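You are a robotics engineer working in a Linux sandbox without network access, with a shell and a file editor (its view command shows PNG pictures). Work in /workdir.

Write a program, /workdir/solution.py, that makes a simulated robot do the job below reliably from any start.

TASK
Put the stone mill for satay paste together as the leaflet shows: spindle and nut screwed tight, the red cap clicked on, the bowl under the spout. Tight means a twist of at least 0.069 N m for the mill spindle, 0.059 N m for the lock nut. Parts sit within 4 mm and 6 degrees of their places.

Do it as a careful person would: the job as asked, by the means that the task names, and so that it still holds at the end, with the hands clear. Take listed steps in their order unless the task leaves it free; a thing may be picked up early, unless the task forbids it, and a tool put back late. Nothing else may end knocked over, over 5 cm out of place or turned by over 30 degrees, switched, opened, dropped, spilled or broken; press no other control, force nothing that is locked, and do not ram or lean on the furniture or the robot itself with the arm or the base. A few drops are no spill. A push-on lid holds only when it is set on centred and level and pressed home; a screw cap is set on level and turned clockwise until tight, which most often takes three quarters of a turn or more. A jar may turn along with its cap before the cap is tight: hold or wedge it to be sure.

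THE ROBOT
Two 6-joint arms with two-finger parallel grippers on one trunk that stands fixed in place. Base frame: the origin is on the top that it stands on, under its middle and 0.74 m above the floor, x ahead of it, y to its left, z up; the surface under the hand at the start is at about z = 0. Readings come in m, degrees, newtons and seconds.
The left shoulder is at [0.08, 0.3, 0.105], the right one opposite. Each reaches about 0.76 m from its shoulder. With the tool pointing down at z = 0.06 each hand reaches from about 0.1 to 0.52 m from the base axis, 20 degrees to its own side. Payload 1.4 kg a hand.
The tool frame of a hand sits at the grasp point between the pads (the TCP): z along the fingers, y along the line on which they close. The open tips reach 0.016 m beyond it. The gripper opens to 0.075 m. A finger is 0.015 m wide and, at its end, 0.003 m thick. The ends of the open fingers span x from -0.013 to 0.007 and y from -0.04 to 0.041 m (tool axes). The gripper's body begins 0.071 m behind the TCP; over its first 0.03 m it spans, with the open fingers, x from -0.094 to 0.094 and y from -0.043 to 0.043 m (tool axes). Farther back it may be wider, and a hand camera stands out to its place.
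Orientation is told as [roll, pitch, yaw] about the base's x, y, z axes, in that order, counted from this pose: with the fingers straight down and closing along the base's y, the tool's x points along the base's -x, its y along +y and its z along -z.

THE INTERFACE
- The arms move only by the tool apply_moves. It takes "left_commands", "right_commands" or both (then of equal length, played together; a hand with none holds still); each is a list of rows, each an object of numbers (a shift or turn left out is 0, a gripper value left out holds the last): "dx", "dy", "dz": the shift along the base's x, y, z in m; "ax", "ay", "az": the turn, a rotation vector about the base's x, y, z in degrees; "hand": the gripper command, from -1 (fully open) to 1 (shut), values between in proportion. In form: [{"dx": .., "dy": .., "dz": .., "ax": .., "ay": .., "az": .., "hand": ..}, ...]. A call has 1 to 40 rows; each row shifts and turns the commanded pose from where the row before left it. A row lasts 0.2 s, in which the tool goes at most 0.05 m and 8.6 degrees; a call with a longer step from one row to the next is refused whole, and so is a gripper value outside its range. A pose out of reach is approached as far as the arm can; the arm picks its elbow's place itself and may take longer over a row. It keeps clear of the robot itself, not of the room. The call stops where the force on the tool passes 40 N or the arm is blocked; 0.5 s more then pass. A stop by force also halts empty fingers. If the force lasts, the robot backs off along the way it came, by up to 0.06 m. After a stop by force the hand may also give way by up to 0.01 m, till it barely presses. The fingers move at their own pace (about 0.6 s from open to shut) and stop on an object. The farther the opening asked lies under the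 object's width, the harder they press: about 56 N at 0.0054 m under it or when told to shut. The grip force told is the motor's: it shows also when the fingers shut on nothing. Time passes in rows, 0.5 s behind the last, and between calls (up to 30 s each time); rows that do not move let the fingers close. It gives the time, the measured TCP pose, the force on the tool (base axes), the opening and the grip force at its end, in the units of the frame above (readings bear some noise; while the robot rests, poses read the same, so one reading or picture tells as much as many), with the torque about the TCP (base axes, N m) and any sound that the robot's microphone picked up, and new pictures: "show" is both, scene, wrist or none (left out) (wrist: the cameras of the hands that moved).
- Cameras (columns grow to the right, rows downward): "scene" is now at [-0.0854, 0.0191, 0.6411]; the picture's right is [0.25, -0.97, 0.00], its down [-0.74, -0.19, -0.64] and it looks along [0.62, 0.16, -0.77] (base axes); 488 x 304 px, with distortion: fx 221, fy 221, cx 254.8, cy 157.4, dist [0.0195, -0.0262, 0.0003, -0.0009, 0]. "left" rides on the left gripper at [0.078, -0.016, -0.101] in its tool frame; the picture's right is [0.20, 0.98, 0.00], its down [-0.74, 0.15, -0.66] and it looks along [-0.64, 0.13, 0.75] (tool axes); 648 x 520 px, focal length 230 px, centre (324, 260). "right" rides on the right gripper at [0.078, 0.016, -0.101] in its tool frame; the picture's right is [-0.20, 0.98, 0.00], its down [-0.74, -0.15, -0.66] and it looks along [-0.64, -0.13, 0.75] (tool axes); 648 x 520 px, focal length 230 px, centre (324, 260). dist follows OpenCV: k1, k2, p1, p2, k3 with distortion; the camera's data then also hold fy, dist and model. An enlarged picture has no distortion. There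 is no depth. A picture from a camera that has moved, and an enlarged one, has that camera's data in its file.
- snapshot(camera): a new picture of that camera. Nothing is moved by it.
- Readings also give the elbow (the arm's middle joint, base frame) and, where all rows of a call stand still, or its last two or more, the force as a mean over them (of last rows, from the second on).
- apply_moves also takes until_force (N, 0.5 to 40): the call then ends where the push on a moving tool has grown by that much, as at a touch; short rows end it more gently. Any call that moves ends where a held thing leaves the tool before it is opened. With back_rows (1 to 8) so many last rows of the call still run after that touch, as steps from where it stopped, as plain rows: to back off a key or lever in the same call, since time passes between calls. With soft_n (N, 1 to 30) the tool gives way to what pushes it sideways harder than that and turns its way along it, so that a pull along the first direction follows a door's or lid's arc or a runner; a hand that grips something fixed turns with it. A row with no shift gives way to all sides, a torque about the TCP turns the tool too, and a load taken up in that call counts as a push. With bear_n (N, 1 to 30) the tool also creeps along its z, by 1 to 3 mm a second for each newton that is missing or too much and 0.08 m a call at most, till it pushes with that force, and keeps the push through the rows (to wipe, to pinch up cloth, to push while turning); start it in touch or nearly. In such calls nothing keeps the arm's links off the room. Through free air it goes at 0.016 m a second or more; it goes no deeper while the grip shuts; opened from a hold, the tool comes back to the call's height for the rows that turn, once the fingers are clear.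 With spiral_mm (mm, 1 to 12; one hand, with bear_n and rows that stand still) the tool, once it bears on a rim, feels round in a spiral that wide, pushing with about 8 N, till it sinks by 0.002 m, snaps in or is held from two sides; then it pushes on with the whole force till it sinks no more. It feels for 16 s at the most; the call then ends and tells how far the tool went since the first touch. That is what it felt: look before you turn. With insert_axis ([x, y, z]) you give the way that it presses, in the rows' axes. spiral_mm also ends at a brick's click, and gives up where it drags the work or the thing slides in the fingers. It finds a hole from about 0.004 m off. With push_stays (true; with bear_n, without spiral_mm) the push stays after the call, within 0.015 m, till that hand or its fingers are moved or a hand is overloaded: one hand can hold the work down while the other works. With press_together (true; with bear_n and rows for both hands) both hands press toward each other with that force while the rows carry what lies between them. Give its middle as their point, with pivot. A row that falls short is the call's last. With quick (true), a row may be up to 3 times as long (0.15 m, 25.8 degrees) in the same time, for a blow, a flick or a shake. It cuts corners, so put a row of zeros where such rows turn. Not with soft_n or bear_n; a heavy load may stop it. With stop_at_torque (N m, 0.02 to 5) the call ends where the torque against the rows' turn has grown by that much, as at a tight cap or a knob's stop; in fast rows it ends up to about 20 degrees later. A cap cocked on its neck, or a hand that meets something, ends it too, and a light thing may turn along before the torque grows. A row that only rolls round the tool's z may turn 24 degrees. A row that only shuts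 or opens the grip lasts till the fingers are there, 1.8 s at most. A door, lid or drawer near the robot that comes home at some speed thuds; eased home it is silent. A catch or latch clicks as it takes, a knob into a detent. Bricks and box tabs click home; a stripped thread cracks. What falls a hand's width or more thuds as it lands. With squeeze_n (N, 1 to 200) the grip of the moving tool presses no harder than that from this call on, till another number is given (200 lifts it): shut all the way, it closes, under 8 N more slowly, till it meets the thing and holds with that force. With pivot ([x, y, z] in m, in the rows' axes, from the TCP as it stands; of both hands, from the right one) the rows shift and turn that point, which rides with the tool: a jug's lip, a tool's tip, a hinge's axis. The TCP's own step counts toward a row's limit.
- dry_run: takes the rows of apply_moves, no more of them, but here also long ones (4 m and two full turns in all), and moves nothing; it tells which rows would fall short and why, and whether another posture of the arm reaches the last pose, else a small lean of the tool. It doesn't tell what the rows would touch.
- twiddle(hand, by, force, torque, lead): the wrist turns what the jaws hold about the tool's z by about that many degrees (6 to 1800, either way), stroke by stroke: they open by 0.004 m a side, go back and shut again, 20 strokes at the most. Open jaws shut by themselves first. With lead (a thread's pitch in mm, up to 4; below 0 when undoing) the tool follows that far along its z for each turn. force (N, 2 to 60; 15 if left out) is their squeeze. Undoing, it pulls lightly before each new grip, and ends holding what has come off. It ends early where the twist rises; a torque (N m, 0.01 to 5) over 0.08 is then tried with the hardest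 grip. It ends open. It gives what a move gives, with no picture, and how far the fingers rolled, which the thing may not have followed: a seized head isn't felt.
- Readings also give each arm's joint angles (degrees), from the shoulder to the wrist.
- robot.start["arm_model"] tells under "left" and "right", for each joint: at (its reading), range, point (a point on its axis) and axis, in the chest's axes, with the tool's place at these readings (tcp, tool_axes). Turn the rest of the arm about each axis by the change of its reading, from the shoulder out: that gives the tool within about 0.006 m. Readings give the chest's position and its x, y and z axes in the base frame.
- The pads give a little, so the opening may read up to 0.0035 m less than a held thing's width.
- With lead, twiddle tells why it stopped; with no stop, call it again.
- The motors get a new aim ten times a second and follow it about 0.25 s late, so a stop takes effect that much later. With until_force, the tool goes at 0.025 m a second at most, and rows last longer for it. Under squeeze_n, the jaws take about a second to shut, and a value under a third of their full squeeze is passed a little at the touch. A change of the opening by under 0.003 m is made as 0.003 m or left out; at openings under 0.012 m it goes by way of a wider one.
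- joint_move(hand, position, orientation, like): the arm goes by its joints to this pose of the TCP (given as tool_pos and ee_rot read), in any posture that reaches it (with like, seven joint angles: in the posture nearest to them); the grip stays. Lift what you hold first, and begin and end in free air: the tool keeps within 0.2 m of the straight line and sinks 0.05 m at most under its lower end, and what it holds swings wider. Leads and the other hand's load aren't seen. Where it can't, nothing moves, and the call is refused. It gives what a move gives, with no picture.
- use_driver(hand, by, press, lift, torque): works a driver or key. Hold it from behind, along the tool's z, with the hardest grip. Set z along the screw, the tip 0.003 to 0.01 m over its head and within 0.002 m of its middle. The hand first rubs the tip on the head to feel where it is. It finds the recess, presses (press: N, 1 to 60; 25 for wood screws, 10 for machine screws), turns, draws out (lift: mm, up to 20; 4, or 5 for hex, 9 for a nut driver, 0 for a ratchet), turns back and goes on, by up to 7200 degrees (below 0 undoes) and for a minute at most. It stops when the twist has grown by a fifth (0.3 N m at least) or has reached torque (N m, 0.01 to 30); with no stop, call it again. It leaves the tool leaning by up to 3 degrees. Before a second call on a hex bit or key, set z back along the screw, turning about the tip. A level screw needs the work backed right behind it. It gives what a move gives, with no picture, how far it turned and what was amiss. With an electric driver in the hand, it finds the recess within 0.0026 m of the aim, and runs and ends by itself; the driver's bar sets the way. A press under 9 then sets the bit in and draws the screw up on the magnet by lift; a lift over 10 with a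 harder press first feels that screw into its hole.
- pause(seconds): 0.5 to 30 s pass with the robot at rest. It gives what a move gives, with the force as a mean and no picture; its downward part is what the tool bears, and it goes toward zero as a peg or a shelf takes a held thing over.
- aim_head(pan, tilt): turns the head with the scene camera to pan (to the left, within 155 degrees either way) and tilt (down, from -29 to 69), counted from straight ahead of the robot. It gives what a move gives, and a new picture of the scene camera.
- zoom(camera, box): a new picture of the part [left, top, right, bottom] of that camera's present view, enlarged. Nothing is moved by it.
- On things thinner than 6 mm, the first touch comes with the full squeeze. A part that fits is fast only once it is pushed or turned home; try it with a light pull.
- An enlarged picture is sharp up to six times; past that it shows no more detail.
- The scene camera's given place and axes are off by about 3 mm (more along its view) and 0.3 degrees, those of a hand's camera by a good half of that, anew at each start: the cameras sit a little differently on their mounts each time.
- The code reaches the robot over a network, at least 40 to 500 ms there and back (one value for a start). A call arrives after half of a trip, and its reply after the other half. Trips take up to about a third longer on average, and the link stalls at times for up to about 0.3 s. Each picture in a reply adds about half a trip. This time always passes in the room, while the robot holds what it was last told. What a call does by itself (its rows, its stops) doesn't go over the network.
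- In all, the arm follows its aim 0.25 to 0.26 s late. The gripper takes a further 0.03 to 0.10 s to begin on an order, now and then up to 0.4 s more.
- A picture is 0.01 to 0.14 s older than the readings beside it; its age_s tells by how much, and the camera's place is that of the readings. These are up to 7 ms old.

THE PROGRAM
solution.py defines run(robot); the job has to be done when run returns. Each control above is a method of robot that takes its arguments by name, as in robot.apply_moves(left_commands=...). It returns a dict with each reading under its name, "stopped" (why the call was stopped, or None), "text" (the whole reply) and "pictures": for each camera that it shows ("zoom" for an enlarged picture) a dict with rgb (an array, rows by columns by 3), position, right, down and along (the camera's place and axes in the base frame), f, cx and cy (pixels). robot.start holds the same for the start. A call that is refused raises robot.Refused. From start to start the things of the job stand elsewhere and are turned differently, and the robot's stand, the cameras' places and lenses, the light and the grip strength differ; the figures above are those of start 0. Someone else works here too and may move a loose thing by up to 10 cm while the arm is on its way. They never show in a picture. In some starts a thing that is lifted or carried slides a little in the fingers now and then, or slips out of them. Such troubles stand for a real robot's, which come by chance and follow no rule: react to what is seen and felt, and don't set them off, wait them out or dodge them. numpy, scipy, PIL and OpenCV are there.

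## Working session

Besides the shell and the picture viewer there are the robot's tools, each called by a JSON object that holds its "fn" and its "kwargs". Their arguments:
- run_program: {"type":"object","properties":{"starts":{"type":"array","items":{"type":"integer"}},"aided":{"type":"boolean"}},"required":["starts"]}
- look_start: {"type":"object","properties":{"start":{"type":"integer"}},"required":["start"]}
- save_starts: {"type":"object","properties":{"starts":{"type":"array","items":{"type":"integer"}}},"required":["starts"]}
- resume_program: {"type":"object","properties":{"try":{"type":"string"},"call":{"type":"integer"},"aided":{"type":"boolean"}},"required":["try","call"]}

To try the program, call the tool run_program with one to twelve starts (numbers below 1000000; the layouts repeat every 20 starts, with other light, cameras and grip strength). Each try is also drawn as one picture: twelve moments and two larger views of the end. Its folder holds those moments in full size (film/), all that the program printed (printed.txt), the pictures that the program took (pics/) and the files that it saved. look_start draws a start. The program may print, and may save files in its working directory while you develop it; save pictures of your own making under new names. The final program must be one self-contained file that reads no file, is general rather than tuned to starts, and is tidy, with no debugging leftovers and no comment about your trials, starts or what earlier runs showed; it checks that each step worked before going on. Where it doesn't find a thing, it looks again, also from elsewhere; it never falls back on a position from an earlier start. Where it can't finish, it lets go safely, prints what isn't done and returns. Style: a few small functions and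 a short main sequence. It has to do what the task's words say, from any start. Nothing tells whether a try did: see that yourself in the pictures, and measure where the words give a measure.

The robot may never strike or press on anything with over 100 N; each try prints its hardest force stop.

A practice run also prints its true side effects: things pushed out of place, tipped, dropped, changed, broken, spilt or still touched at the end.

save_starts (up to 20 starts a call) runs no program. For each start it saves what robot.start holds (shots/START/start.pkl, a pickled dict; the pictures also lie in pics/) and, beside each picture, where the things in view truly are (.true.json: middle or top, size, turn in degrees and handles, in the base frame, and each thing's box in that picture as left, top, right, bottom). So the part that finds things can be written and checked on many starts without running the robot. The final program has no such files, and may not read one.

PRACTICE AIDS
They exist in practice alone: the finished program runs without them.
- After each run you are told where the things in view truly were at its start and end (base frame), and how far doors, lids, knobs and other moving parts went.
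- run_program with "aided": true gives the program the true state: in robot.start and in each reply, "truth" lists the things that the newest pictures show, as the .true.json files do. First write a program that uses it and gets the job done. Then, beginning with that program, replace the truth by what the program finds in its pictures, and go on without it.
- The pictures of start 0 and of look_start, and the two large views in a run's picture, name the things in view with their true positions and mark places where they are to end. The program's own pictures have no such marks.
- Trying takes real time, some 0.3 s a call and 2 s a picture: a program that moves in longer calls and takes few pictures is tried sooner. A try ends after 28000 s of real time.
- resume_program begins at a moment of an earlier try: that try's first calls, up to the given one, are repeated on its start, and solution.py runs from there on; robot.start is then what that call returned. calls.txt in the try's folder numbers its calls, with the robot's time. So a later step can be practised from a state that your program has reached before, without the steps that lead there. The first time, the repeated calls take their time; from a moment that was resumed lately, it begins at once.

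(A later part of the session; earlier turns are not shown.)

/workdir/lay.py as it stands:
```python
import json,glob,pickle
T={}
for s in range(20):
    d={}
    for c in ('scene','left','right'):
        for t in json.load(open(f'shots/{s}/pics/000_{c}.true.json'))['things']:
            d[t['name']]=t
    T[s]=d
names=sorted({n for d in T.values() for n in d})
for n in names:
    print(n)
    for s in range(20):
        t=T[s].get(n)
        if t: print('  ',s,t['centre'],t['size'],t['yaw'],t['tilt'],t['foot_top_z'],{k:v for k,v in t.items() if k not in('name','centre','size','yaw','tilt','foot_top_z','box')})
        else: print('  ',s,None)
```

```bash
cd /workdir && cat src/3_models.py src/4_arm.py
```

```text
# ---------------------------------------------------------------- the kit and the robot

def ring(inner, outer, height, edge):
    return lathe([(inner, height / 2), (inner, height), (outer - edge, height), (outer, height - edge), (outer, edge),
                  (outer - edge, 0), (inner, 0), (inner, height / 2)])


# The mill's origin is the top middle of the lower stone, the board's the middle of its underside; x runs along the spout.
MILL = join(lathe([(0, 0), (46.9, 0), (46.9, -19.7), (72.9, -19.7), (72.9, -8.9), (83, -8.9), (83, -24), (0, -24)], step=12),
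            hole(3.9, 0.01), slab(-49, 49, -49, 49, -76, -24, step=8), slab(-90, 180, -85, 85, -89.6, -76, 10.6, step=8),
            *[slab(83, 108.8, y, y + 7.3, -26.6, -8.9, step=7) for y in (-15.1, 7.8)],
            *[slab(89.7, 130.8, y, y + 9.6, -76, -71.8, step=8) for y in (-29.2, 19.6)])
BOARD = join(slab(-410, 410, -170, 170, 0, 9, step=12), slab(-385.5, -195.5, 82, 118, 9, 27, step=6),
             *[slab(x - 6, x + 6, -120, -80, 9, 16, step=8) for x in (-200, -135)],
             *[slab(x - 4, x + 4, -132, -88, 9, 16, step=8) for x in (235, 302)])
BOARD_TOP, MILL_TOP = 9 * MM, 99 * MM


class Part(Body):
    """A part to be fitted. Its origin is the middle of its underside, its z its axis."""

    def __init__(self, name, shape, hold, width, host, seat, entry, squeeze=40):
        super().__init__(name, shape)
        self.hold, self.seat = np.multiply(hold, MM), pose(np.multiply(seat, MM))
        self.width, self.host, self.entry, self.squeeze = width * MM, host, entry * MM, squeeze
        self.height = shape.points[:, 2].max()


def kit():
    """The parts in the leaflet's order: shape, point and width to grip, what takes it and where, and the way down into that."""
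    return [
        Part("spindle", lathe([(0, 92), (3, 92), (4, 91), (4, 77), (5, 77), (6, 76), (6, 12), (4, 12), (4, 1), (3, 0), (0, 0)], step=3),
             (0, 0, 45), 12, "mill", (0, 0, -12), 12),
        Part("brass ring", ring(6.5, 13, 5, 0.7), (0, 0, 5.2), 26, "mill", (0, 0, 0), 80),
        Part("upper stone", join(lathe([(0, 49), (25.8, 49), (25.8, 33), (47, 33), (47, 0), (0, 0)], step=7),
                                 hole(6.6, 49), hole(5.1, 33, 38), hole(6.5, 33, -37)), (0, 0, 42), 51.6, "mill", (0, 0, 5), 75, 200),
        Part("crank arm", join(slab(-16, 106, -14, 14, 0, 12, 10), hole(6.5, 12), hole(4.4, 12, 38),
                               lathe([(0, 69), (3, 69), (4, 68), (4, 12)], 90, 3, 24)), (19, 0, 7), 28, "upper stone", (0, 0, 49), 26),
        Part("drive peg", lathe([(0, 53), (6.8, 53), (8, 51.8), (8, 38.2), (6.8, 37), (4, 37), (4, 1.5), (2.5, 0), (0, 0)]),
             (0, 0, 45), 16, "crank arm", (38, 0, -25), 37),
        Part("white washer", ring(6.5, 12.5, 4, 0.5), (0, 0, 5.2), 25, "mill", (0, 0, 66), 14),
        Part("lock nut", ring(4.2, 13.2, 14, 0.8), (0, 0, 10), 26.4, "mill", (0, 0, 70), 10),
        Part("crank grip", lathe([(4.45, 24), (4.45, 48), (9.1, 48), (10.3, 46.8), (12, 34), (12, 14), (10.3, 1.2), (9.1, 0), (4.45, 0), (4.45, 24)]),
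             (0, 0, 24), 24, "crank arm", (90, 0, 12), 57),
        Part("red cap", lathe([(0, 14), (7.5, 13.3), (9, 12), (9, 0.7), (8.3, 0), (4, 0), (4, 8), (0, 8)]), (0, 0, 7), 18, "crank arm", (90, 0, 61), 8),
        Part("feed hopper", lathe([(4, 30), (17, 60), (18.5, 60), (18.5, 51), (8, 31), (7.6, 11), (5.7, 11), (5.7, 3), (4, 0), (3, 0), (3, 20)]),
             (0, 0, 56), 37, "upper stone", (-37, 0, 22), 11, 15),
        Part("bowl", lathe([(0, 7), (20, 10), (25.7, 32), (28, 32), (26.4, 16), (24.5, 12), (18.7, 5), (18.7, 0), (0, 0)], step=4),
             (0, 0, 27), 56, "mill", (122, 0, -76), 5, 15)]


DOWN = np.diag([-1.0, 1.0, -1.0])
SHOULDER, UPPER_ARM, FOREARM, WRIST_LINK = np.array([0.02, 0, 0.1049]), 0.264, 0.2523, 0.074
LIMITS = np.array([[-140, -28, 30, -11.8, -88, -118], [140, 165, 170, 164, 88, 118]]) * DEG
# In the tool's frame: where the wrist's axes meet, and the point of the pads that pinches.
WRIST, PINCH = np.array([-44, 0, -166.3]) * MM, np.array([4, 0, 12.3]) * MM
WIDEST = 75 * MM
# Cuts through a finger from its tip up: z, x of its back, y of its inner and outer face. Its front is at x = 7.
FINGER = np.array([(16.2, -3.3, 0, 2.7), (7.8, -11.9, 0, 4.3), (-10.9, -28.8, 0.85, 7.5), (-52.7, -66.2, 3.45, 25.1), (-58, -66, 4, 25.5)])
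CARRIAGE = slab(-80, -25, -55, 55, -100, -51)
# Balls that cover the gripper's body and the left hand's camera: x, y, z, radius.
BALLS = np.array([(x, y, -78, 24) for x in (-70, -42, -14) for y in (-38, 0, 38)] + [(-44, 0, z, 34) for z in (-115, -145, -175)]
                 + [(86, -17, -110, 21), (55, -12, -135, 14), (20, -6, -150, 14)]) * MM


def fingers(opening):
    half = opening / MM / 2
    rings = np.array([[(7, half + near, z), (7, half + far, z), (back, half + far, z), (back, half + near, z)] for z, back, near, far in FINGER])
    rings = np.r_[[0 * rings[0] + rings[0].mean(0)], rings]
    return join(loft(rings, 3), loft(rings[:, ::-1] * (1, -1, 1), 3))


def finger_balls(opening):
    balls = []
    for z in (14.7, 10, 4, -3, -11, -21, -33, -47):
        back, near, far = (np.interp(-z, -FINGER[:, 0], column) for column in FINGER.T[1:])
        radius = (far - near) / 2
        balls += [(x, side * (opening / MM / 2 + near + radius), z, radius) for x in np.linspace(back + radius, 7 - radius, 4) for side in (1, -1)]
    return np.array(balls) * MM


def aim(heading, lean):
    """The tool's orientation with level jaws, the fingers leaning from straight down toward the heading."""
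    return about(2, heading) @ about(1, -np.asarray(lean)) @ DOWN


def joints(T):
    """Joint angles for tool poses over the arm's foot: swing, upper arm, elbow, wrist pitch, wrist yaw, roll."""
    x, y, z = np.moveaxis(put(T, WRIST), -1, 0)
    R = about(2, -np.arctan2(y, x)) @ T[..., :3, :3]
    pitch = np.arctan2(R[..., 0, 2], -R[..., 2, 2])
    R = about(1, pitch) @ R
    out, up = np.hypot(x, y) - SHOULDER[0] - WRIST_LINK * np.sin(pitch), z - SHOULDER[2] + WRIST_LINK * np.cos(pitch)
    elbow = np.arccos(np.clip((UPPER_ARM ** 2 + FOREARM ** 2 - out ** 2 - up ** 2) / (2 * UPPER_ARM * FOREARM), -1, 1))
    lift = np.arctan2(up, out) + np.arctan2(FOREARM * np.sin(elbow), UPPER_ARM - FOREARM * np.cos(elbow))
    return np.stack([np.arctan2(y, x), lift, elbow, pitch - lift - elbow + np.pi, np.arcsin(R[..., 1, 2].clip(-1, 1)),
                     np.arctan2(R[..., 0, 1], -R[..., 0, 0])], -1)


def links(q):
    """The frames of the six joints, and the tool's pose, over the arm's foot."""
    q = np.moveaxis(q, -1, 0)
    steps = [pose(turn=about(2, q[0])), pose(SHOULDER, about(1, -q[1])), pose((UPPER_ARM, 0, 0), about(1, np.pi - q[2])),
             pose((FOREARM, 0, 0), about(1, -q[3])), pose((0, 0, -WRIST_LINK), about(0, q[4])), pose(turn=DOWN @ about(2, q[5])), pose(-WRIST)]
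    return list(accumulate(steps, np.matmul))


# ---------------------------------------------------------------- an arm

class Arm(Body):
    """One arm with its hand and camera. Its own unknowns are the offsets of its joints."""

    def __init__(self, shop, name):
        super().__init__(name)
        self.shop, self.offsets, self.q, self.held = shop, np.zeros(6), None, None
        start, belief = shop.robot.start, shop.belief
        self.foot = pose((*start["arm_model"][name]["point"][0][:2], 0))
        self.side = np.sign(self.foot[1, 3])
        self.rest = pose((0.40, self.side * 0.33, 0.40), aim(self.side * 5 * DEG, 75 * DEG))
        belief.fix(self, belief.fix(Body(), None, self.foot, (5, 5, 3, 0.2, 0.2, 0.4)), self.foot, [2] * 6)
        self.hand = belief.fix(Body("fingers"), self, self.pose(), (1.5, 1.5, 1.5, 0.5, 0.5, 1))
        self.read(start)
        self.camera = belief.fix(Body(name), self.hand, camera_pose(start["pictures"][name]), (1.8, 1.8, 1.8, 0.2, 0.2, 0.2))

    def screws(self):
        frames = self.parent.pose() @ links(self.q + self.offsets)[:6]
        axes = frames[range(6), :3, (2, 1, 1, 1, 0, 2)]
        return np.c_[np.cross(frames[:, :3, 3], axes), axes].T * (1, -1, -1, -1, 1, 1) * DEG / UNITS

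    def nudge(self, step):
        self.offsets += step * DEG / UNITS
        self.local = links(self.q + self.offsets)[-1]

    def read(self, reply):
        turn = Rotation.from_euler("xyz", reply[self.name + "_ee_rot"], degrees=True).as_matrix()
        q = joints(inv(self.foot) @ pose(reply[self.name + "_tool_pos"], turn @ DOWN))
        way = 0 if self.q is None else min(1, np.linalg.norm(q - self.q))
        self.q, self.opening = q, reply[self.name + "_opening"]
        self.nudge(np.zeros(6))
        self.shop.belief.loosen(self.hand, np.repeat([1, 0.25], 3) * (0.15 + 0.7 * np.sqrt(way)))
        self.hand.shape = fingers(self.opening)

    def solve(self, T):
        """The joint readings at which the hand is at these poses."""
        return joints(inv(self.parent.pose()) @ T @ inv(self.hand.local)) - self.offsets

    def balls(self, q, opening, load=None):
        """Centres and radii of balls that cover the arm, and what it holds, at these joint readings."""
        frames = [self.parent.pose() @ frame for frame in links(q + self.offsets)]
        hand = np.r_[finger_balls(opening), BALLS * (1, self.side, 1, 1)]
        if load:
            points = put(load.local, load.shape.points[::1 + len(load.shape.points) // 60])
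            hand = np.r_[hand, np.c_[points, np.full(len(points), 2 * MM)]]
        forearm = np.linspace((0, 0, 0), (FOREARM, 0, 0), 5)
        centres = np.concatenate([put(frames[-1] @ self.hand.local, hand[:, :3]), put(frames[2], forearm)], -2)
        return centres, np.r_[hand[:, 3], [0.05] * 5]

    def strain(self, q):
        """A cost for postures near the joints' limits or with a twisted wrist; infinite beyond the limits."""
        slack = np.minimum(q - LIMITS[0], LIMITS[1] - q) / DEG
        cost = ((1 - slack / 14).clip(0) ** 2).sum(-1) + 0.15 * (q[..., 4:] ** 2).sum(-1)
        return np.where(slack.min(-1) > 2.5, cost, np.inf)

    def command(self, rows, **options):
        reply = self.shop.robot.apply_moves(**{self.name + "_commands": rows}, **options)
        self.read(reply)
        return reply

    def follow(self, path, pace=0.03, **options):
        """Move through a path of joint readings, by at most the pace in each row."""
        poses, rows = links(np.vstack([self.q, path]))[-1], []
        for A, B in zip(poses, poses[1:]):
            step = (gap(A, B).reshape(2, 3) @ A[:3, :3].T) / [[1], [DEG]]
            count = int(max(np.linalg.norm(step, axis=1) / (pace, 8))) + 1
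            rows += [dict(zip(("dx", "dy", "dz", "ax", "ay", "az"), (step.ravel() / count).tolist()))] * count
        for first in range(0, len(rows), 40):
            reply = self.command(rows[first:first + 40], **options)
            if reply["stopped"]:
                break
        return reply

    def settle(self, T, within=0.6 * MM, pace=0.012):
        """Go straight to a pose, and correct what the soft joints leave."""
        for _ in range(6):
            if self.follow(self.solve(T), pace)["stopped"]:
                raise Trouble("the arm met something")
            miss = gap(self.hand.pose(), T)
            if np.linalg.norm(miss[:3]) < within and np.linalg.norm(miss[3:]) < within * 1.2 * DEG / MM:
                break

    def travel(self, T):
        """Go to a far pose by the joints, in a bow that keeps clear of everything."""
        share = np.linspace(0, 1, 21)[1:, None]
        bows = np.r_[[np.zeros(6)], self.shop.random.normal((0, 14, -4, 0, 0, 0), (12, 14, 16, 14, 10, 8), (70, 6)) * DEG]
        paths = self.q + (self.solve(T) - self.q) * (3 - 2 * share) * share ** 2 + bows[:, None] * np.sin(np.pi * share).clip(0) ** 1.2
        paths = paths.clip(LIMITS[0] + DEG, LIMITS[1] - DEG)
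        gaps = self.shop.clearances(self, *self.balls(paths, self.opening, self.held))
        cost = ((1 - gaps / 0.035).clip(0) ** 3).sum((0, 2)) + 50 * (gaps.min(0) < 0).sum(1) + np.linalg.norm(bows, axis=1)
        if self.follow(paths[np.argmin(cost)], 0.04)["stopped"]:
            raise Trouble("the arm was stopped on its way")

    def open(self, opening):
        self.command([{"hand": float(np.clip(1 - 2 * opening / WIDEST, -1, 1))}])

    def shut(self, squeeze):
        self.command([{"hand": 1.0}], squeeze_n=squeeze)
```

```bash
cd /workdir && cat src/5_shop.py src/6_skills.py dev/hooks.py dev/t1.py dev/t2.py
```

```text
# ---------------------------------------------------------------- the workplace

class Shop:
    """The robot and all that stands around it."""

    def __init__(self, robot):
        self.robot, self.belief, self.random = robot, Belief(), np.random.default_rng(0)
        self.arms = [Arm(self, name) for name in ("left", "right")]
        self.lenses = robot.start["pictures"]
        self.neck = self.belief.fix(Body(), None, camera_pose(self.lenses["scene"]), np.zeros(6))
        self.head = self.belief.fix(Body("scene"), self.neck, self.neck.pose(), (3, 3, 4, 0.3, 0.3, 0.3))
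        self.things = {thing.name: thing for thing in [Body("mill", MILL), Body("board", BOARD), *kit()]}
        self.mill, self.board, *self.parts = self.things.values()

    def known(self):
        return [thing for thing in self.things.values() if thing in self.belief.cells]

    def picture(self, camera, points=None):
        """A new view; with points, enlarged on them."""
        if points is None:
            return View(self.robot.snapshot(camera=camera.name)["pictures"][camera.name], camera)
        lens = self.lenses[camera.name]
        size, local = np.array(lens["rgb"].shape[1::-1]), put(inv(camera.pose()), points)
        pixels = (local[:, :2] / local[:, 2:].clip(0.01) * lens["f"] + (lens["cx"], lens["cy"])).clip(0, size)
        box = (size * np.clip(1.2 * (np.ptp(pixels, axis=0) / size).max(), 0.2 if camera is self.head else 0.33, 0.8)).astype(int)
        corner = ((pixels.min(0) + pixels.max(0) - box) / 2).clip(0, size - box).astype(int)
        return View(self.robot.zoom(camera=camera.name, box=np.r_[corner, corner + box].tolist())["pictures"]["zoom"], camera)

    def screens(self, view, body):
        """The triangles of all that may hide a body."""
        others = [(thing.shape, thing.pose()) for thing in self.known() + [arm.hand for arm in self.arms] if thing is not body]
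        others += [(CARRIAGE, arm.hand.pose()) for arm in self.arms]
        return [put(T, shape.triangles) for shape, T in others if view.shows(view.pixels(T, shape.points[::9])).any()]

    def measure(self, view, body, least=0.45):
        return self.belief.measure(view, body, self.screens(view, body), least) >= least

    def clearances(self, arm, centres, radii, ignore=()):
        """How far sets of balls on an arm keep from each block of the surroundings, with the blocks as the first axis."""
        y = -arm.side * 0.3
        robot = np.array([(-0.07, -0.07, 0, 0.07, 0.07, 0.7, 0.07), (-0.01, -0.37, 0, 0.13, -0.23, 0.15, 0.07), (-0.01, 0.23, 0, 0.13, 0.37, 0.15, 0.07),
                          (-0.1, y - 0.07, 0, 0.15, y + 0.07, 0.5, 0), (0.1, y - 0.1, 0.27, 0.42, y + 0.1, 0.55, 0), (-2, -2, -1, 2, 2, 0, 0)])
        solids = [(np.eye(4), robot)]
        if self.board in self.belief.cells:
            solids += [(self.board.pose() @ pose((0, 0.195, 0), about(0, -35 * DEG)), np.array([(-0.35, 0, 0, 0.35, 0.2, 0.4, 0)])),
                       (self.board.pose(), np.array([(-1, -1, 0, -0.6, 1, 1, 0)]))]
        solids += [(thing.pose(), thing.shape.blocks) for thing in self.known() if thing is not arm.held and thing not in ignore]
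        gaps = []
        for T, blocks in solids:
            local = put(inv(T), centres).astype("f4")
            near = (distances(local, [np.r_[blocks[:, :3].min(0), blocks[:, 3:6].max(0), 0]])[0] - radii < 0.04)
            apart = np.full((len(blocks), *near.shape), 0.04, "f4")
            apart[:, near] = distances(local[near], blocks) - np.broadcast_to(radii, near.shape)[near]
            gaps.append(apart.min(-1))
        return np.concatenate(gaps)

    def awkwardness(self, arm, hands, opening, lift, ignore=()):
        """A cost for each pose of the hand and the way down to it: infinite where it cannot be."""
        _, first, same = np.unique(np.round(hands.reshape(-1, 16) * 2000 + 0.123), axis=0, return_index=True, return_inverse=True)
        q = arm.solve(raised(hands.reshape(-1, 4, 4)[first], np.c_[[0, lift]]))
        cost = arm.strain(q).mean(0)
        free = np.isfinite(cost)
        if free.any():
            gaps = self.clearances(arm, *arm.balls(q[0, free], opening), ignore)
            cost[free] += np.where(gaps.min(0) > -0.3 * MM, 2 * ((1 - gaps / 0.012).clip(0) ** 2).sum(0), np.inf)
        return cost[same.ravel()].reshape(hands.shape[:-2])


# ---------------------------------------------------------------- handling

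SPINS = np.arange(-180, 180, 10) * DEG


def corners(body):
    return put(body.pose(), body.shape.points[::7])


def park(shop, arm):
    arm.travel(arm.rest)


def calibrate(shop, arm):
    """Learn where the fingers are for the camera, and the joints' offsets, from a few looks at the mill."""
    middle = shop.mill.pose()[:3, 3]
    toward = np.arctan2(*(middle - arm.foot[:3, 3])[1::-1])
    for turn, lean, back, height in ((0, 40, 0.12, 0.13), (35, 25, 0.08, 0.09), (-35, 30, 0.06, 0.09)):
        heading = toward + turn * DEG
        arm.travel(pose(middle + (-back * np.cos(heading), -back * np.sin(heading), height), aim(heading, lean * DEG)))
        view = shop.picture(arm.camera)
        shop.measure(view, shop.mill)
        shop.measure(view, shop.board)
        shop.measure(shop.picture(arm.camera, put(arm.hand.pose(), [(0, -0.05, 0.02), (0, 0.05, -0.03)])), arm.hand)
    park(shop, arm)


def grasps(part):
    """Poses of the hand on a part, in its frame."""
    headings = np.array([0, np.pi]) if part.hold[0] else SPINS
    turns = aim(headings[:, None], np.arange(20, 115, 7.5) * DEG).reshape(-1, 3, 3)
    return pose(part.hold, turns) @ pose(-PINCH)


def hover(part):
    return max(0.05, part.height - part.hold[2] + 0.025)


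def span(part):
    return min(WIDEST, part.width + 0.022)


def seat(shop, part, spin=0.0):
    return shop.things[part.host].pose() @ part.seat @ pose(turn=about(2, spin))


def plan(shop, part):
    """The arm and grasp that best take a part from where it is to its seat."""
    options, choices = grasps(part), []
    keyed = part.name in ("upper stone", "crank arm")
    for arm in shop.arms:
        taking = shop.awkwardness(arm, part.pose() @ options, span(part), hover(part))
        for index in [np.flatnonzero(np.isfinite(taking))]:
            if len(index):
                leaving = shop.awkwardness(arm, seat(shop, part, SPINS)[:, None] @ options[index], part.width + 0.01, part.entry + 0.025, [part])
                cost = taking[index] + leaving + keyed * (np.abs(SPINS) + 3 * (np.abs(SPINS) > 0.01))[:, None]
                spin, best = np.unravel_index(np.argmin(cost), cost.shape)
                choices.append((cost.min(), arm, options[index[best]], SPINS[spin]))
    cost, *choice = min(choices, key=lambda c: c[0], default=[np.inf])
    if not np.isfinite(cost):
        raise Trouble("no way to hold it")
    return choice


def look(shop, arm, part, wide=True):
    """See a part closely through the hand's camera, after a wide look that pins the camera down."""
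    if wide:
        view = shop.picture(arm.camera)
        for body in (shop.mill, shop.board):
            shop.measure(view, body)
    return shop.measure(shop.picture(arm.camera, corners(part)), part)


def grab(shop, arm, part, squeeze):
    """Shut the fingers on a part; they centre it and square it between them."""
    arm.shut(squeeze)
    if abs(arm.opening - part.width + 1.5 * MM) > 3.5 * MM:
        raise Trouble("the fingers missed it")
    T = inv(arm.hand.pose()) @ part.pose()
    across = np.array([0, np.sign(T[1, 1]), 0]) if part.hold[0] else np.cross(T[:3, 2], (0, 1, 0))
    up = unit(T[:3, 2] * (1, 0, 1))
    side = across if part.hold[0] else unit(np.cross(up, T[:3, 0]))
    T = pose(put(T, part.hold) * (1, 0, 1), np.c_[np.cross(side, up), side, up]) @ pose(-part.hold)
    shop.belief.fix(part, arm.hand, arm.hand.pose() @ T, (0.7, 0.25, 0.7, 0.4, 1.5, 0.4), arm.hand.pose() @ pose(PINCH))
    arm.held = part


def take(shop, arm, part, grasp):
    arm.open(span(part))
    arm.travel(raised(part.pose() @ grasp, hover(part)))
    for share in (0.4, 0, 0):
        if not look(shop, arm, part, share > 0):
            raise Trouble("it is not where it was")
        arm.settle(raised(part.pose() @ grasp, share * hover(part)), 1.5 * MM if share else 0.8 * MM)
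    grab(shop, arm, part, part.squeeze)
    arm.follow(arm.solve(raised(arm.hand.pose(), hover(part))), 0.012)


def bring(shop, arm, part, spin):
    """Bring a held part right over its seat."""
    def over(height):
        return raised(seat(shop, part, spin), part.entry + height) @ inv(part.local)

    arm.travel(over(0.025))
    for height in (0.012, 0.004, 0.002):
        look(shop, arm, part)
        arm.settle(over(height))




# ================= dev hooks
import pickle, time, os, traceback
np.set_printoptions(precision=2, suppress=True, linewidth=200)
class Logged:
    def __init__(self, robot):
        self._r, self.start, self.n, self.truth, self.clock, self.log = robot, robot.start, 0, {}, 0, open('log.txt', 'w')
        self.tape = open('tape.pkl', 'wb'); pickle.dump(robot.start, self.tape)
        self.Refused = robot.Refused; self.keep(robot.start)
    def keep(self, r):
        for t in r.get('truth', []): self.truth[t['name']] = t
    def __getattr__(self, name):
        if name.startswith('_'): raise AttributeError(name)
        def call(**kw):
            r = getattr(self._r, name)(**kw); self.n += 1; self.keep(r); self.clock = r.get('clock', self.clock); self.last = r
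            pickle.dump((name, kw, r), self.tape); self.tape.flush()
            if name == 'apply_moves':
                h = 'left' if 'left_commands' in kw else 'right'; rows = kw[h + '_commands']
                extra = [l for l in r['text'].split('\n') if not l.startswith(('clock', 'left_', 'right_', 'chest', 'head pan', 'left joints', 'right joints', 'truth'))]
                say('  mv', h[0], len(rows), np.array([sum(x.get(k, 0) for x in rows) for k in ('dx', 'dy', 'dz')]) * 1e3, {k: v for k, v in kw.items() if 'commands' not in k} or '',
                    'p', np.array(r[h + '_tool_pos']) * 1e3, 'F', r[h + '_contact_force'], 'Mz', r[h + '_moment'][2], 'o %.1f' % (r[h + '_opening'] * 1e3), r[h + '_gripper_force'], ' | '.join(extra)[:400])
            return r
        return call
DEV = {}
def say(*a):
    R = DEV['robot']; print('%d %.0fs' % (R.n, R.clock), *a, file=R.log, flush=True)
def tell(*a):
    say(*a); print(*a)
_measure = Belief.measure
def measure_logged(self, view, body, screens=(), least=0.45):
    before = inv(view.camera.pose()) @ body.pose(); s = _measure(self, view, body, screens, least); T = body.pose()
    g = gap(before, inv(view.camera.pose()) @ T) / UNITS
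    say('see', view.camera.name, 'f%.0f' % view.f, body.name, '%.2f' % s, g, 'MISS' if s < least else '')
    if not hasattr(view, 'im'): view.im = (255 * (view.rgb / 255) ** .7).astype('u1'); view.n = DEV['robot'].n
    for u in view.pixels(T, body.shape.points[view.outline(body.shape, T, screens)]):
        cv2.circle(view.im, tuple(int(x) for x in np.round(u * 16)), 13, (0, 255, 0) if s >= least else (255, 0, 255), -1, cv2.LINE_AA, 4)
    os.makedirs('ov', exist_ok=True)
    cv2.imwrite('ov_%04d.jpg' % view.n, (view.im if view.camera.name == 'scene' else view.im[::-1, ::-1])[..., ::-1])
    return s
Belief.measure = measure_logged
def save(shop, tag, *extra):
    R = shop.robot; shop.robot = None; lenses = shop.lenses
    names = {k: v for k, v in globals().items() if isinstance(v, type)}
    def enc(o):
        return o
    import copyreg, io
    class P(pickle.Pickler):
        def persistent_id(self, o):
            if isinstance(o, type) and names.get(o.__name__) is o and o.__name__ in ('Shop', 'Arm', 'Body', 'Part', 'Belief', 'Shape', 'View'): return o.__name__
    P(open('state_%s.pkl' % tag, 'wb')).dump((R.n + DEV.get('n0', 0), shop, extra)); shop.robot = R
    say('SAVED', tag, 'call', R.n + DEV.get('n0', 0))
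def load(robot, path):
    class U(pickle.Unpickler):
        def persistent_load(self, name): return globals()[name]
    n, shop, extra = U(open(path, 'rb')).load(); shop.robot = robot; DEV['n0'] = n
    for p, q in zip(shop.parts, kit()):
        for k, v in vars(q).items():
            if k not in ('parent', 'local') and (k in vars(q)) and k not in STATE: setattr(p, k, v)
    return (shop, *extra)
STATE = ('parent', 'local', 'done', 'lost')
NAMES = {'spindle': 'mill spindle', 'brass ring': 'brass bearing ring', 'upper stone': 'upper millstone', 'red cap': 'grip cap', 'bowl': 'small blue bowl'}
def aided_survey(shop):
    R = shop.robot
    for arm in shop.arms:
        arm.follow(arm.solve(raised(arm.hand.pose(), .04))); arm.follow(np.linspace(arm.q, arm.solve(arm.rest), 8)[1:])
    shop.neck.local = camera_pose(R.aim_head(pan=0, tilt=55)['pictures']['scene']); t = R.truth; Z = about(2, -90 * DEG)
    shop.belief.fix(shop.mill, None, pose(np.array(t['stone mill base']['centre']) + [0, .045, .045], Z), (1, 1, .3, .05, .05, .3))
    shop.belief.fix(shop.board, None, pose((*t['stone mill board']['centre'][:2], 0), Z), (1, 1, .3, .05, .05, .3))
    for p in shop.parts:
        x = t[NAMES.get(p.name, p.name)]
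        T = pose((*x['centre'][:2], x['foot_top_z'][0]), about(2, x['yaw'] * DEG)) @ pose((-.045 * (p.name == 'crank arm'), 0, 0))
        shop.belief.fix(p, None, T, (1.5, 1.5, .5, .5, .5, 2 if p.name in ('crank arm', 'upper stone') else 0))
    shop.measure(shop.picture(shop.head, corners(shop.mill)), shop.mill)
def run(robot):
    DEV['robot'] = robot = Logged(robot)
    try: trial(robot)
    except Exception: tell(traceback.format_exc()[-700:])
def trial(robot):
    shop = Shop(robot); aided_survey(shop)
    for arm in shop.arms: calibrate(shop, arm); say(arm.offsets / DEG, gap(np.eye(4), arm.hand.local) / UNITS)
    save(shop, 'cal')
    part = shop.parts[0]
    t = time.time(); arm, grasp, spin = plan(shop, part); say('plan', arm.name, spin / DEG, arm.solve(part.pose() @ grasp) / DEG, time.time() - t)
    take(shop, arm, part, grasp)
    look(shop, arm, part)
    bring(shop, arm, part, spin)
    look(shop, arm, part)
    shop.measure(shop.picture(shop.head, corners(part)), part)
    save(shop, 'over', arm, spin)
def where(shop, part):
    g = gap(seat(shop, part), part.pose()) / UNITS; say('WHERE', part.name, g[:3], (inv(seat(shop, part)) @ part.pose())[:2, 2] / DEG)
def arc(shop, arm, part, spins):
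    S = seat(shop, part); z = (inv(S) @ part.pose())[2, 3]
    return arm.solve(raised(seat(shop, part, spins), z) @ inv(part.local))
def spin_of(shop, part):
    T = inv(seat(shop, part)) @ part.pose(); return np.arctan2(T[1, 0], T[0, 0])
def trial(robot):
    shop, arm, spin = load(robot, '/workdir/runs/009_start12/state_over.pkl'); part = arm.held
    arm.command([{}]); where(shop, part)
    arm.command([{}] * 5, bear_n=6, spiral_mm=3, insert_axis=[0, 0, -1]); where(shop, part)
    look(shop, arm, part); where(shop, part)
    s = spin_of(shop, part)
    arm.follow(arc(shop, arm, part, s - np.arange(1, 9) * 7.5 * DEG), bear_n=5, insert_axis=[0, 0, -1]); where(shop, part)
    look(shop, arm, part); where(shop, part)
    for k in range(6):
        arm.open(part.width + .008)
        shop.belief.fix(part, shop.mill, raised(seat(shop, part, spin_of(shop, part)), (inv(seat(shop, part)) @ part.pose())[2, 3]), (.5, .5, 1, 2, 2, 0)); arm.held = None
        G = inv(part.pose()) @ arm.hand.pose(); G[:3, 3] = part.hold - G[:3, :3] @ PINCH
        look(shop, arm, part); where(shop, part)
        a = 100 if k == 0 else 120
        if k == 0: a = 120
        arm.follow(arm.solve(part.pose() @ pose(turn=about(2, np.linspace(0, a, 17)[1:] * DEG)) @ G))
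        look(shop, arm, part); where(shop, part)
        arm.settle(part.pose() @ pose(turn=about(2, a * DEG)) @ G, 1 * MM)
        grab(shop, arm, part, 12)
        s = spin_of(shop, part)
        arm.follow(arc(shop, arm, part, s - np.arange(1, 17) * 7.5 * DEG)); where(shop, part)
    arm.open(part.width + .02); look(shop, arm, part); where(shop, part)
    shop.picture(shop.head)
```

```bash
cd /workdir && cat dev/d2.py dev/c1.py && python3 lay.py | head -50 && ls runs shots | head -60
```

```text
import glob,pickle,sys
from PIL import Image
for _f in sorted(glob.glob('/workdir/src/[1-9]_*.py')): exec(compile(open(_f).read(),_f,'exec'))
np.set_printoptions(precision=2,suppress=True,linewidth=200)
def fixed(T):
    b=Body(); b.local=T; return b
def V(p): return View(p,fixed(camera_pose(p)))
def D(*s): return np.diag((np.array(s)*UNITS)**2)
def overlay(view,items,k=1,screens=(),text=None,gamma=.7,dot=1):
    im=cv2.resize((255*(view.rgb/255)**gamma).astype('u1'),None,fx=k,fy=k,interpolation=cv2.INTER_CUBIC)
    for n,(shape,T) in enumerate(items):
        for u in view.pixels(T,shape.points[view.outline(shape,T,screens)]):
            cv2.circle(im,tuple(int(x) for x in np.round(((u+.5)*k-.5)*16)),int(dot*12),[(0,255,0),(0,255,255),(255,0,255),(255,255,0)][n%4],-1,cv2.LINE_AA,4)
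    if view.camera.pose()[2,1]>0: im=im[::-1,::-1].copy()
    if text: cv2.putText(im,text,(4,16),0,.55,(255,255,0),1,cv2.LINE_AA)
    return im
def tile(ims,cols,out='/tmp/a.png',w=None):
    if w: ims=[cv2.resize(i,(w,int(w*i.shape[0]/i.shape[1])),interpolation=cv2.INTER_AREA) for i in ims]
    H=max(i.shape[0] for i in ims);W=max(i.shape[1] for i in ims)
    M=np.zeros((H*((len(ims)+cols-1)//cols),W*cols,3),'u1')
    for n,i in enumerate(ims): M[n//cols*H:n//cols*H+i.shape[0],n%cols*W:n%cols*W+i.shape[1]]=i
    Image.fromarray(M).save(out)
def survey(s):
    f=glob.glob(f'/workdir/runs/00[78]_start{s}/log.pkl')[-1]; log=pickle.load(open(f,'rb')); truth={}
    for t,r in log[:18]:
        for x in r.get('truth',[]): truth[x['name']]=x
    return [r['pictures']['zoom'] for t,r in log if t=='survey'],truth
def defaults(make):
    import inspect
    return {k:p.default for k,p in inspect.signature(make).parameters.items() if p.default is not inspect._empty}
def bundle(make,par,free,cases,rounds=8,reach=8,pw=.3):
    """cases: [items=[(view,screens)],T,doubt]; shared named dimensions"""
    par=dict(par); p0=dict(par)
    for c in cases:
        if len(c)<4: c.append(c[1])
    for it in range(rounds):
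        rr=max(2.5,reach*(1-it/(rounds-1))**1.5); sh=make(**par); Ds=[]
        for k in free:
            for e in (1e-4,-1e-4):
                s2=make(**{**par,k:par[k]+e})
                if s2.points.shape==sh.points.shape: break
            Ds.append((s2.points-sh.points)/e if s2.points.shape==sh.points.shape else 0*sh.points)
        H=np.eye(len(free))*pw; g=pw*np.array([p0[k]-par[k] for k in free]); sc=[]; back=[]
        for c in cases:
            items,T,sp,T0=c; rows=[]
            for v,scr in items:
                idx=v.outline(sh,T,scr)
                if len(idx)<3: continue
                px,n,A=v.trace(sh,T,idx); off,cl=v.edges_near(px,n,rr); w=cl/(1+(off/(rr*.6))**2)**2*min(1,60/len(idx))
                rows.append(np.c_[A,np.stack([(d[idx]*A[:,:3]).sum(1) for d in Ds],1),off,w,cl*np.exp(-(off/1.5)**2)])
            R=np.vstack(rows); A,B,off,w=R[:,:6],R[:,6:-3],R[:,-3],R[:,-2]; sc.append(R[:,-1].mean()); K=inv(sp)
            Haa=(A.T*w)@A+K; Hab=(A.T*w)@B; ga=(A.T*w)@off+K@gap(T,T0)
            H+=(B.T*w)@B-Hab.T@np.linalg.solve(Haa,Hab); g+=(B.T*w)@off-Hab.T@np.linalg.solve(Haa,ga); back.append((Haa,Hab,ga))
        d=np.linalg.solve(H,g)
        for k,x in zip(free,d): par[k]+=x
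        for c,(Haa,Hab,ga) in zip(cases,back): c[1]=moved(c[1],np.linalg.solve(Haa,ga-Hab@d))
    sd=np.sqrt(np.diag(np.linalg.inv(H)))
    print(', '.join('%s=%.2f(%.2f)'%(k,par[k],s) for k,s in zip(free,sd))); print('scores',np.array(sc)[:24])
    return par
from d2 import *
def mosaic(P):
    f=P[0]['f']; lo=np.min([[-p['cx']*f/p['f'],-p['cy']*f/p['f']] for p in P],0); hi=np.max([[(488-p['cx'])*f/p['f'],(308-p['cy'])*f/p['f']] for p in P],0)
    M=np.zeros((int(hi[1]-lo[1]),int(hi[0]-lo[0]),3),'u1')
    for p in P:
        k=f/p['f']; A=np.array([[k,0,-lo[0]-k*p['cx']+.5*k-.5],[0,k,-lo[1]-k*p['cy']+.5*k-.5]])
        cv2.warpAffine(p['rgb'],A,M.shape[1::-1],M,cv2.INTER_LINEAR,cv2.BORDER_TRANSPARENT)
    return dict(P[0],rgb=M,cx=-lo[0],cy=-lo[1])
def mill(r0=47,z1=-19.7,r1=73,z2=-8.9,r2=83.1,z3=-24.2,sx=109,si=7.8,so=15,sz=-26.5,p=49,pz=-76,x0=-90,x1=180,w=85,bz=-89.7,c=11,ux0=93,ux1=135,uo=28.5,ui=20,uz=-72):
  return join(lathe([(0,0),(r0,0),(r0,z1),(r1,z1),(r1,z2),(r2,z2),(r2,z3),(0,z3)],step=12),hole(3.9,0.01),
  slab(r2,sx,si,so,sz,z2,step=7),slab(r2,sx,-so,-si,sz,z2,step=7),slab(-p,p,-p,p,pz,z3,step=8),slab(x0,x1,-w,w,bz,pz,c,step=8))
def board(l=410,w=170,h=9,a0=-384,a1=-196,b0=82,b1=118,rz=27,r1=-200,r2=-135,r3=240,r4=308,rw=4.5,c0=-121,c1=-79,d0=-132,d1=-88,rh=16):
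  return join(slab(-l,l,-w,w,0,h,step=16),slab(a0,a1,b0,b1,h,rz,step=8),*[slab(r-rw,r+rw,u,v,h,rh,step=8) for r,u,v in((r1,c0,c1),(r2,c0,c1),(r3,d0,d1),(r4,d0,d1))])
if __name__=='__main__':
  cases=[];cm=[]
  for s in range(0,20,2):
    P,truth=survey(s); v=V(mosaic(P)); c=truth['stone mill board']['centre']; T=pose([c[0],c[1],0],about(2,-90*DEG))
    M=pose(np.array(truth['stone mill base']['centre'])+[0,.045,.0447],about(2,-90*DEG)); sh=mill()
    F=max([fit(v,sh,X,M,D(4,4,4,.4,.4,.4)) for X in slides(v,sh,M,v.outline(sh,M),20)],key=lambda f:f.score)
    cm.append([[(v,())],F.pose,D(4,4,4,.4,.4,.4)])
    cases.append([[(v,[put(F.pose,sh.triangles)])],F.pose@inv(M)@T,D(4,4,4,.4,.4,.4)])
  par=defaults(board); par=bundle(board,par,[k for k in par if k not in("l","h","rz","rh")],cases,reach=10)
  for c,m in zip(cases,cm): print(gap(c[1],m[1])/UNITS)
  tile([overlay(cases[0][0][0][0],[(board(**par),cases[0][1]),(mill(),cm[0][1])],dot=1.5)[50:500,350:1600]],1)
  out=pickle.load(open('dev/calib.pkl','rb')) if 0 else None
brass bearing ring
   0 [0.274, 0.185, 0.019] [0.026, 0.026, 0.005] -90.0 0 [0.016, 0.021] {}
   1 [0.274, 0.285, 0.019] [0.026, 0.026, 0.005] -90.0 0 [0.016, 0.021] {}
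   2 [0.224, 0.135, 0.019] [0.026, 0.026, 0.005] -90.0 0 [0.016, 0.021] {}
   3 [0.274, 0.235, 0.019] [0.026, 0.026, 0.005] -90.0 0 [0.016, 0.021] {}
   4 [0.274, 0.185, 0.019] [0.026, 0.026, 0.005] -90.0 0 [0.016, 0.021] {}
   5 [0.274, 0.185, 0.019] [0.026, 0.026, 0.005] -90.0 0 [0.016, 0.021] {}
   6 [0.274, 0.135, 0.019] [0.026, 0.026, 0.005] -90.0 0 [0.016, 0.021] {}
   7 [0.274, 0.285, 0.019] [0.026, 0.026, 0.005] -90.0 0 [0.016, 0.021] {}
   8 [0.274, 0.185, 0.019] [0.026, 0.026, 0.005] -90.0 0 [0.016, 0.021] {}
   9 [0.224, 0.135, 0.019] [0.026, 0.026, 0.005] -90.0 0 [0.016, 0.021] {}
   10 [0.274, 0.185, 0.019] [0.026, 0.026, 0.005] -90.0 0 [0.016, 0.021] {}
   11 [0.274, 0.185, 0.019] [0.026, 0.026, 0.005] -90.0 0 [0.016, 0.021] {}
   12 [0.274, 0.235, 0.019] [0.026, 0.026, 0.005] -90.0 0 [0.016, 0.021] {}
   13 [0.274, 0.185, 0.019] [0.026, 0.026, 0.005] -90.0 0 [0.016, 0.021] {}
   14 [0.274, 0.135, 0.019] [0.026, 0.026, 0.005] -90.0 0 [0.016, 0.021] {}
   15 [0.224, 0.135, 0.019] [0.026, 0.026, 0.005] -90.0 0 [0.016, 0.021] {}
   16 [0.274, 0.185, 0.019] [0.026, 0.026, 0.005] -90.0 0 [0.016, 0.021] {}
   17 [0.274, 0.185, 0.019] [0.026, 0.026, 0.005] -90.0 0 [0.016, 0.021] {}
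   18 [0.274, 0.235, 0.019] [0.026, 0.026, 0.005] -90.0 0 [0.016, 0.021] {}
   19 [0.274, 0.285, 0.019] [0.026, 0.026, 0.005] -90.0 0 [0.016, 0.021] {}
crank arm
   0 [0.223, -0.235, 0.046] [0.122, 0.028, 0.069] 95.0 17 [0.009, 0.083] {}
   1 [0.166, -0.191, 0.039] [0.122, 0.028, 0.069] -120.0 7 [0.0, 0.079] {}
   2 [0.253, -0.319, 0.046] [0.122, 0.028, 0.069] 91.0 19 [0.009, 0.083] {}
   3 [0.193, -0.226, 0.042] [0.122, 0.028, 0.069] 119.0 13 [-0.001, 0.085] {}
   4 [0.212, -0.199, 0.044] [0.122, 0.028, 0.069] -136.0 0 [0.009, 0.078] {}
   5 [0.17, -0.192, 0.039] [0.122, 0.028, 0.069] 119.0 8 [0.0, 0.079] {}
   6 [0.273, -0.295, 0.051] [0.122, 0.028, 0.069] 95.0 7 [0.009, 0.092] {}
   7 [0.203, -0.177, 0.044] [0.122, 0.028, 0.069] -78.0 0 [0.009, 0.078] {}
   8 [0.193, -0.197, 0.042] [0.122, 0.028, 0.069] 151.0 8 [-0.001, 0.085] {}
   9 [0.16, 0.029, 0.045] [0.122, 0.028, 0.069] 40.0 8 [0.003, 0.087] {}
   10 [0.226, -0.275, 0.044] [0.122, 0.028, 0.069] -175.0 0 [0.009, 0.078] {}
   11 [0.233, -0.285, 0.048] [0.122, 0.028, 0.069] 126.0 5 [0.009, 0.088] {}
   12 [0.317, -0.204, 0.044] [0.122, 0.028, 0.069] 137.0 0 [0.009, 0.078] {}
   13 [0.28, -0.149, 0.044] [0.122, 0.028, 0.069] 77.0 0 [0.009, 0.078] {}
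   14 [0.261, -0.286, 0.049] [0.122, 0.028, 0.069] 11.0 18 [0.008, 0.09] {}
   15 [0.197, -0.003, 0.044] [0.122, 0.028, 0.069] -23.0 0 [0.009, 0.078] {}
   16 [0.275, -0.257, 0.051] [0.122, 0.028, 0.069] 81.0 0 [0.016, 0.085] {}
   17 [0.244, -0.205, 0.046] [0.122, 0.028, 0.069] 60.0 16 [0.009, 0.083] {}
   18 [0.197, -0.172, 0.043] [0.122, 0.028, 0.069] -154.0 9 [0.0, 0.086] {}
   19 [0.167, -0.188, 0.035] [0.122, 0.028, 0.069] -100.0 0 [0.0, 0.069] {}
crank grip
   0 [0.54, -0.188, 0.033] [0.024, 0.024, 0.048] 148.0 0 [0.009, 0.057] {}
   1 [0.451, -0.197, 0.033] [0.024, 0.024, 0.048] 45.0 0 [0.009, 0.057] {}
   2 [0.49, -0.229, 0.033] [0.024, 0.024, 0.048] 50.0 0 [0.009, 0.057] {}
   3 [0.35, -0.139, 0.033] [0.024, 0.024, 0.048] -45.0 0 [0.009, 0.057] {}
   4 [0.404, -0.24, 0.033] [0.024, 0.024, 0.048] 14.0 0 [0.009, 0.057] {}
   5 [0.491, -0.372, 0.033] [0.024, 0.024, 0.048] 180.0 0 [0.009, 0.057] {}
   6 [0.524, -0.107, 0.033] [0.024, 0.024, 0.048] -177.0 0 [0.009, 0.057] {}
runs:
002_start0
003_start0
004_start0
005_start0
006_start15
006_start17
006_start4
006_start8
007_start0
007_start1
007_start2
007_start3
007_start4
007_start5
007_start6
007_start7
007_start8
007_start9
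008_start10
008_start11
008_start12
008_start13
008_start14
008_start15
008_start16
008_start17
008_start18
008_start19
008_start5
008_start7
009_start12
010_start12

shots:
0
1
10
11
12
13
14
15
16
17
18
19
2
3
4
5
6
7
8
9Traceback (most recent call last):
  File "/workdir/lay.py", line 14, in <module>
    if t: print('  ',s,t['centre'],t['size'],t['yaw'],t['tilt'],t['foot_top_z'],{k:v for k,v in t.items() if k not in('name','centre','size','yaw','tilt','foot_top_z','box')})
          ~~~~~^^^^^^^^^^^^^^^^^^^^^^^^^^^^^^^^^^^^^^^^^^^^^^^^^^^^^^^^^^^^^^^^^^^^^^^^^^^^^^^^^^^^^^^^^^^^^^^^^^^^^^^^^^^^^^^^^^^^^^^^^^^^^^^^^^^^^^^^^^^^^^^^^^^^^^^^^^^^^^^^
BrokenPipeError: [Errno 32] Broken pipe
```

View /workdir/start0/pics/000_scene.png

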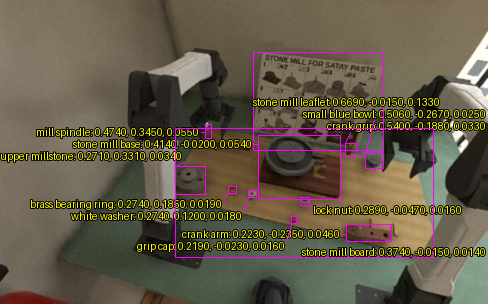

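```bash
cd /workdir && ls runs/010_start12 | head -40; ls runs/010_start12/pics | head -30; grep -v '^.* see ' runs/010_start12/log.txt | cut -c1-260 | head -24; ls pics runs/002_start0/pics | head -40
```

```text
calls.txt
film
film.png
log.txt
ov
ov_0003.jpg
ov_0004.jpg
ov_0006.jpg
ov_0007.jpg
ov_0009.jpg
ov_0010.jpg
ov_0012.jpg
ov_0013.jpg
ov_0019.jpg
ov_0020.jpg
ov_0022.jpg
ov_0023.jpg
ov_0028.jpg
ov_0029.jpg
ov_0031.jpg
ov_0032.jpg
ov_0037.jpg
ov_0038.jpg
ov_0040.jpg
ov_0041.jpg
ov_0046.jpg
ov_0047.jpg
ov_0049.jpg
ov_0050.jpg
ov_0055.jpg
ov_0056.jpg
ov_0058.jpg
ov_0059.jpg
ov_0065.jpg
ov_0066.jpg
pics
printed.txt
solution.py
tape.pkl
092_zoom.json
092_zoom.png
096_left.json
096_left.png
097_zoom.json
097_zoom.png
099_left.json
099_left.png
100_zoom.json
100_zoom.png
102_left.json
102_left.png
103_zoom.json
103_zoom.png
106_left.json
106_left.png
107_zoom.json
107_zoom.png
114_left.json
114_left.png
115_zoom.json
115_zoom.png
117_left.json
117_left.png
118_zoom.json
118_zoom.png
124_left.json
124_left.png
125_zoom.json
125_zoom.png
1 92s   mv l 1 [0. 0. 0.]  p [415.8  83.9 153.4] F [-2.1, 0.7, -1.8] Mz -0.04 o 10.9 37.5 
1 92s WHERE spindle [ 0.21 -0.39 14.02] [-0.05  0.1 ]
2 110s   mv l 5 [0. 0. 0.] {'bear_n': 6, 'spiral_mm': 3, 'insert_axis': [0, 0, -1]} p [416.   83.7 145.9] F [-4.1, 1.0, 9.5] Mz -0.05 o 10.9 37.0 the left tool went since the first touch: [0.0004, -0.0001, -0.0004]
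2 110s WHERE spindle [2.45 3.11 7.46] [-1.97 -2.95]
4 110s WHERE spindle [1.95 2.73 8.4 ] [-2.09 -3.01]
5 113s   mv l 9 [ 0.73 -1.25  2.85] {'bear_n': 5, 'insert_axis': [0, 0, -1]} p [415.9  82.4 148.2] F [-3.6, 2.9, 9.3] Mz 0.07 o 11.2 37.8 
5 113s WHERE spindle [0.4  1.01 8.35] [-0.23 -1.75]
7 113s WHERE spindle [-0.02  1.48  8.23] [-0.17 -1.81]
8 114s   mv l 1 [0. 0. 0.]  p [415.7  82.8 120.6] F [-1.8, 0.3, -0.3] Mz 0.05 o 20.1 0.0 
10 114s WHERE spindle [ -0.    -0.01 -20.05] [0. 0.]
11 118s   mv l 16 [0.15 1.13 0.27]  p [419.4  83.  118.9] F [-4.3, 4.3, -3.6] Mz -0.09 o 20.1 0.0 
13 118s WHERE spindle [ -0.    -0.01 -20.05] [0. 0.]
14 120s   mv l 1 [-4.14 -1.85  2.22]  p [416.7  80.1 118. ] F [3.5, -1.1, 1.4] Mz -0.06 o 20.1 0.1 
15 120s   mv l 1 [-1.44  1.05  3.12]  p [415.1  81.8 121.1] F [5.8, -4.2, 1.9] Mz -0.06 o 20.1 0.1 
16 122s   mv l 1 [0. 0. 0.] {'squeeze_n': 12} p [415.1  81.7 121. ] F [-0.5, 0.9, -0.7] Mz 0.02 o 11.2 17.6 
17 126s   mv l 16 [-0.35  1.07  0.32]  p [416.1  83.9 120.7] F [-3.3, 1.8, -0.5] Mz 0.05 o 11.2 17.2 
17 126s WHERE spindle [ -1.49   1.89 -20.57] [ 0.35 -0.5 ]
18 127s   mv l 1 [0. 0. 0.]  p [415.5  84.1 122. ] F [-1.4, 0.3, -0.7] Mz 0.05 o 20.1 0.0 
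20 127s WHERE spindle [  0.    -0.01 -19.34] [-0.  0.]
21 131s   mv l 16 [-0.71 -2.36  0.31]  p [413.1  80.9 124.7] F [-5.6, 6.5, -4.1] Mz -0.08 o 20.1 0.0 
23 131s WHERE spindle [  0.    -0.01 -19.34] [-0.  0.]
24 132s   mv l 1 [ 2.51  0.37 -2.6 ]  p [414.9  81.3 122.3] F [-2.5, 0.8, -1.8] Mz -0.01 o 20.1 0.0 
25 134s   mv l 1 [0. 0. 0.] {'squeeze_n': 12} p [414.   81.3 121.7] F [-1.9, 0.9, 0.1] Mz 0.0 o 11.2 19.7 
26 137s   mv l 16 [1.51 2.91 0.07]  p [416.5  85.8 121.4] F [-0.8, -0.8, -0.4] Mz 0.09 o 11.2 19.8 
pics:

runs/002_start0/pics:
000_left.json
000_left.png
000_right.json
000_right.png
000_scene.json
000_scene.png
001_scene.json
001_scene.png
002_zoom.json
002_zoom.png
003_zoom.json
003_zoom.png
004_zoom.json
004_zoom.png
005_zoom.json
005_zoom.png
006_zoom.json
006_zoom.png
```

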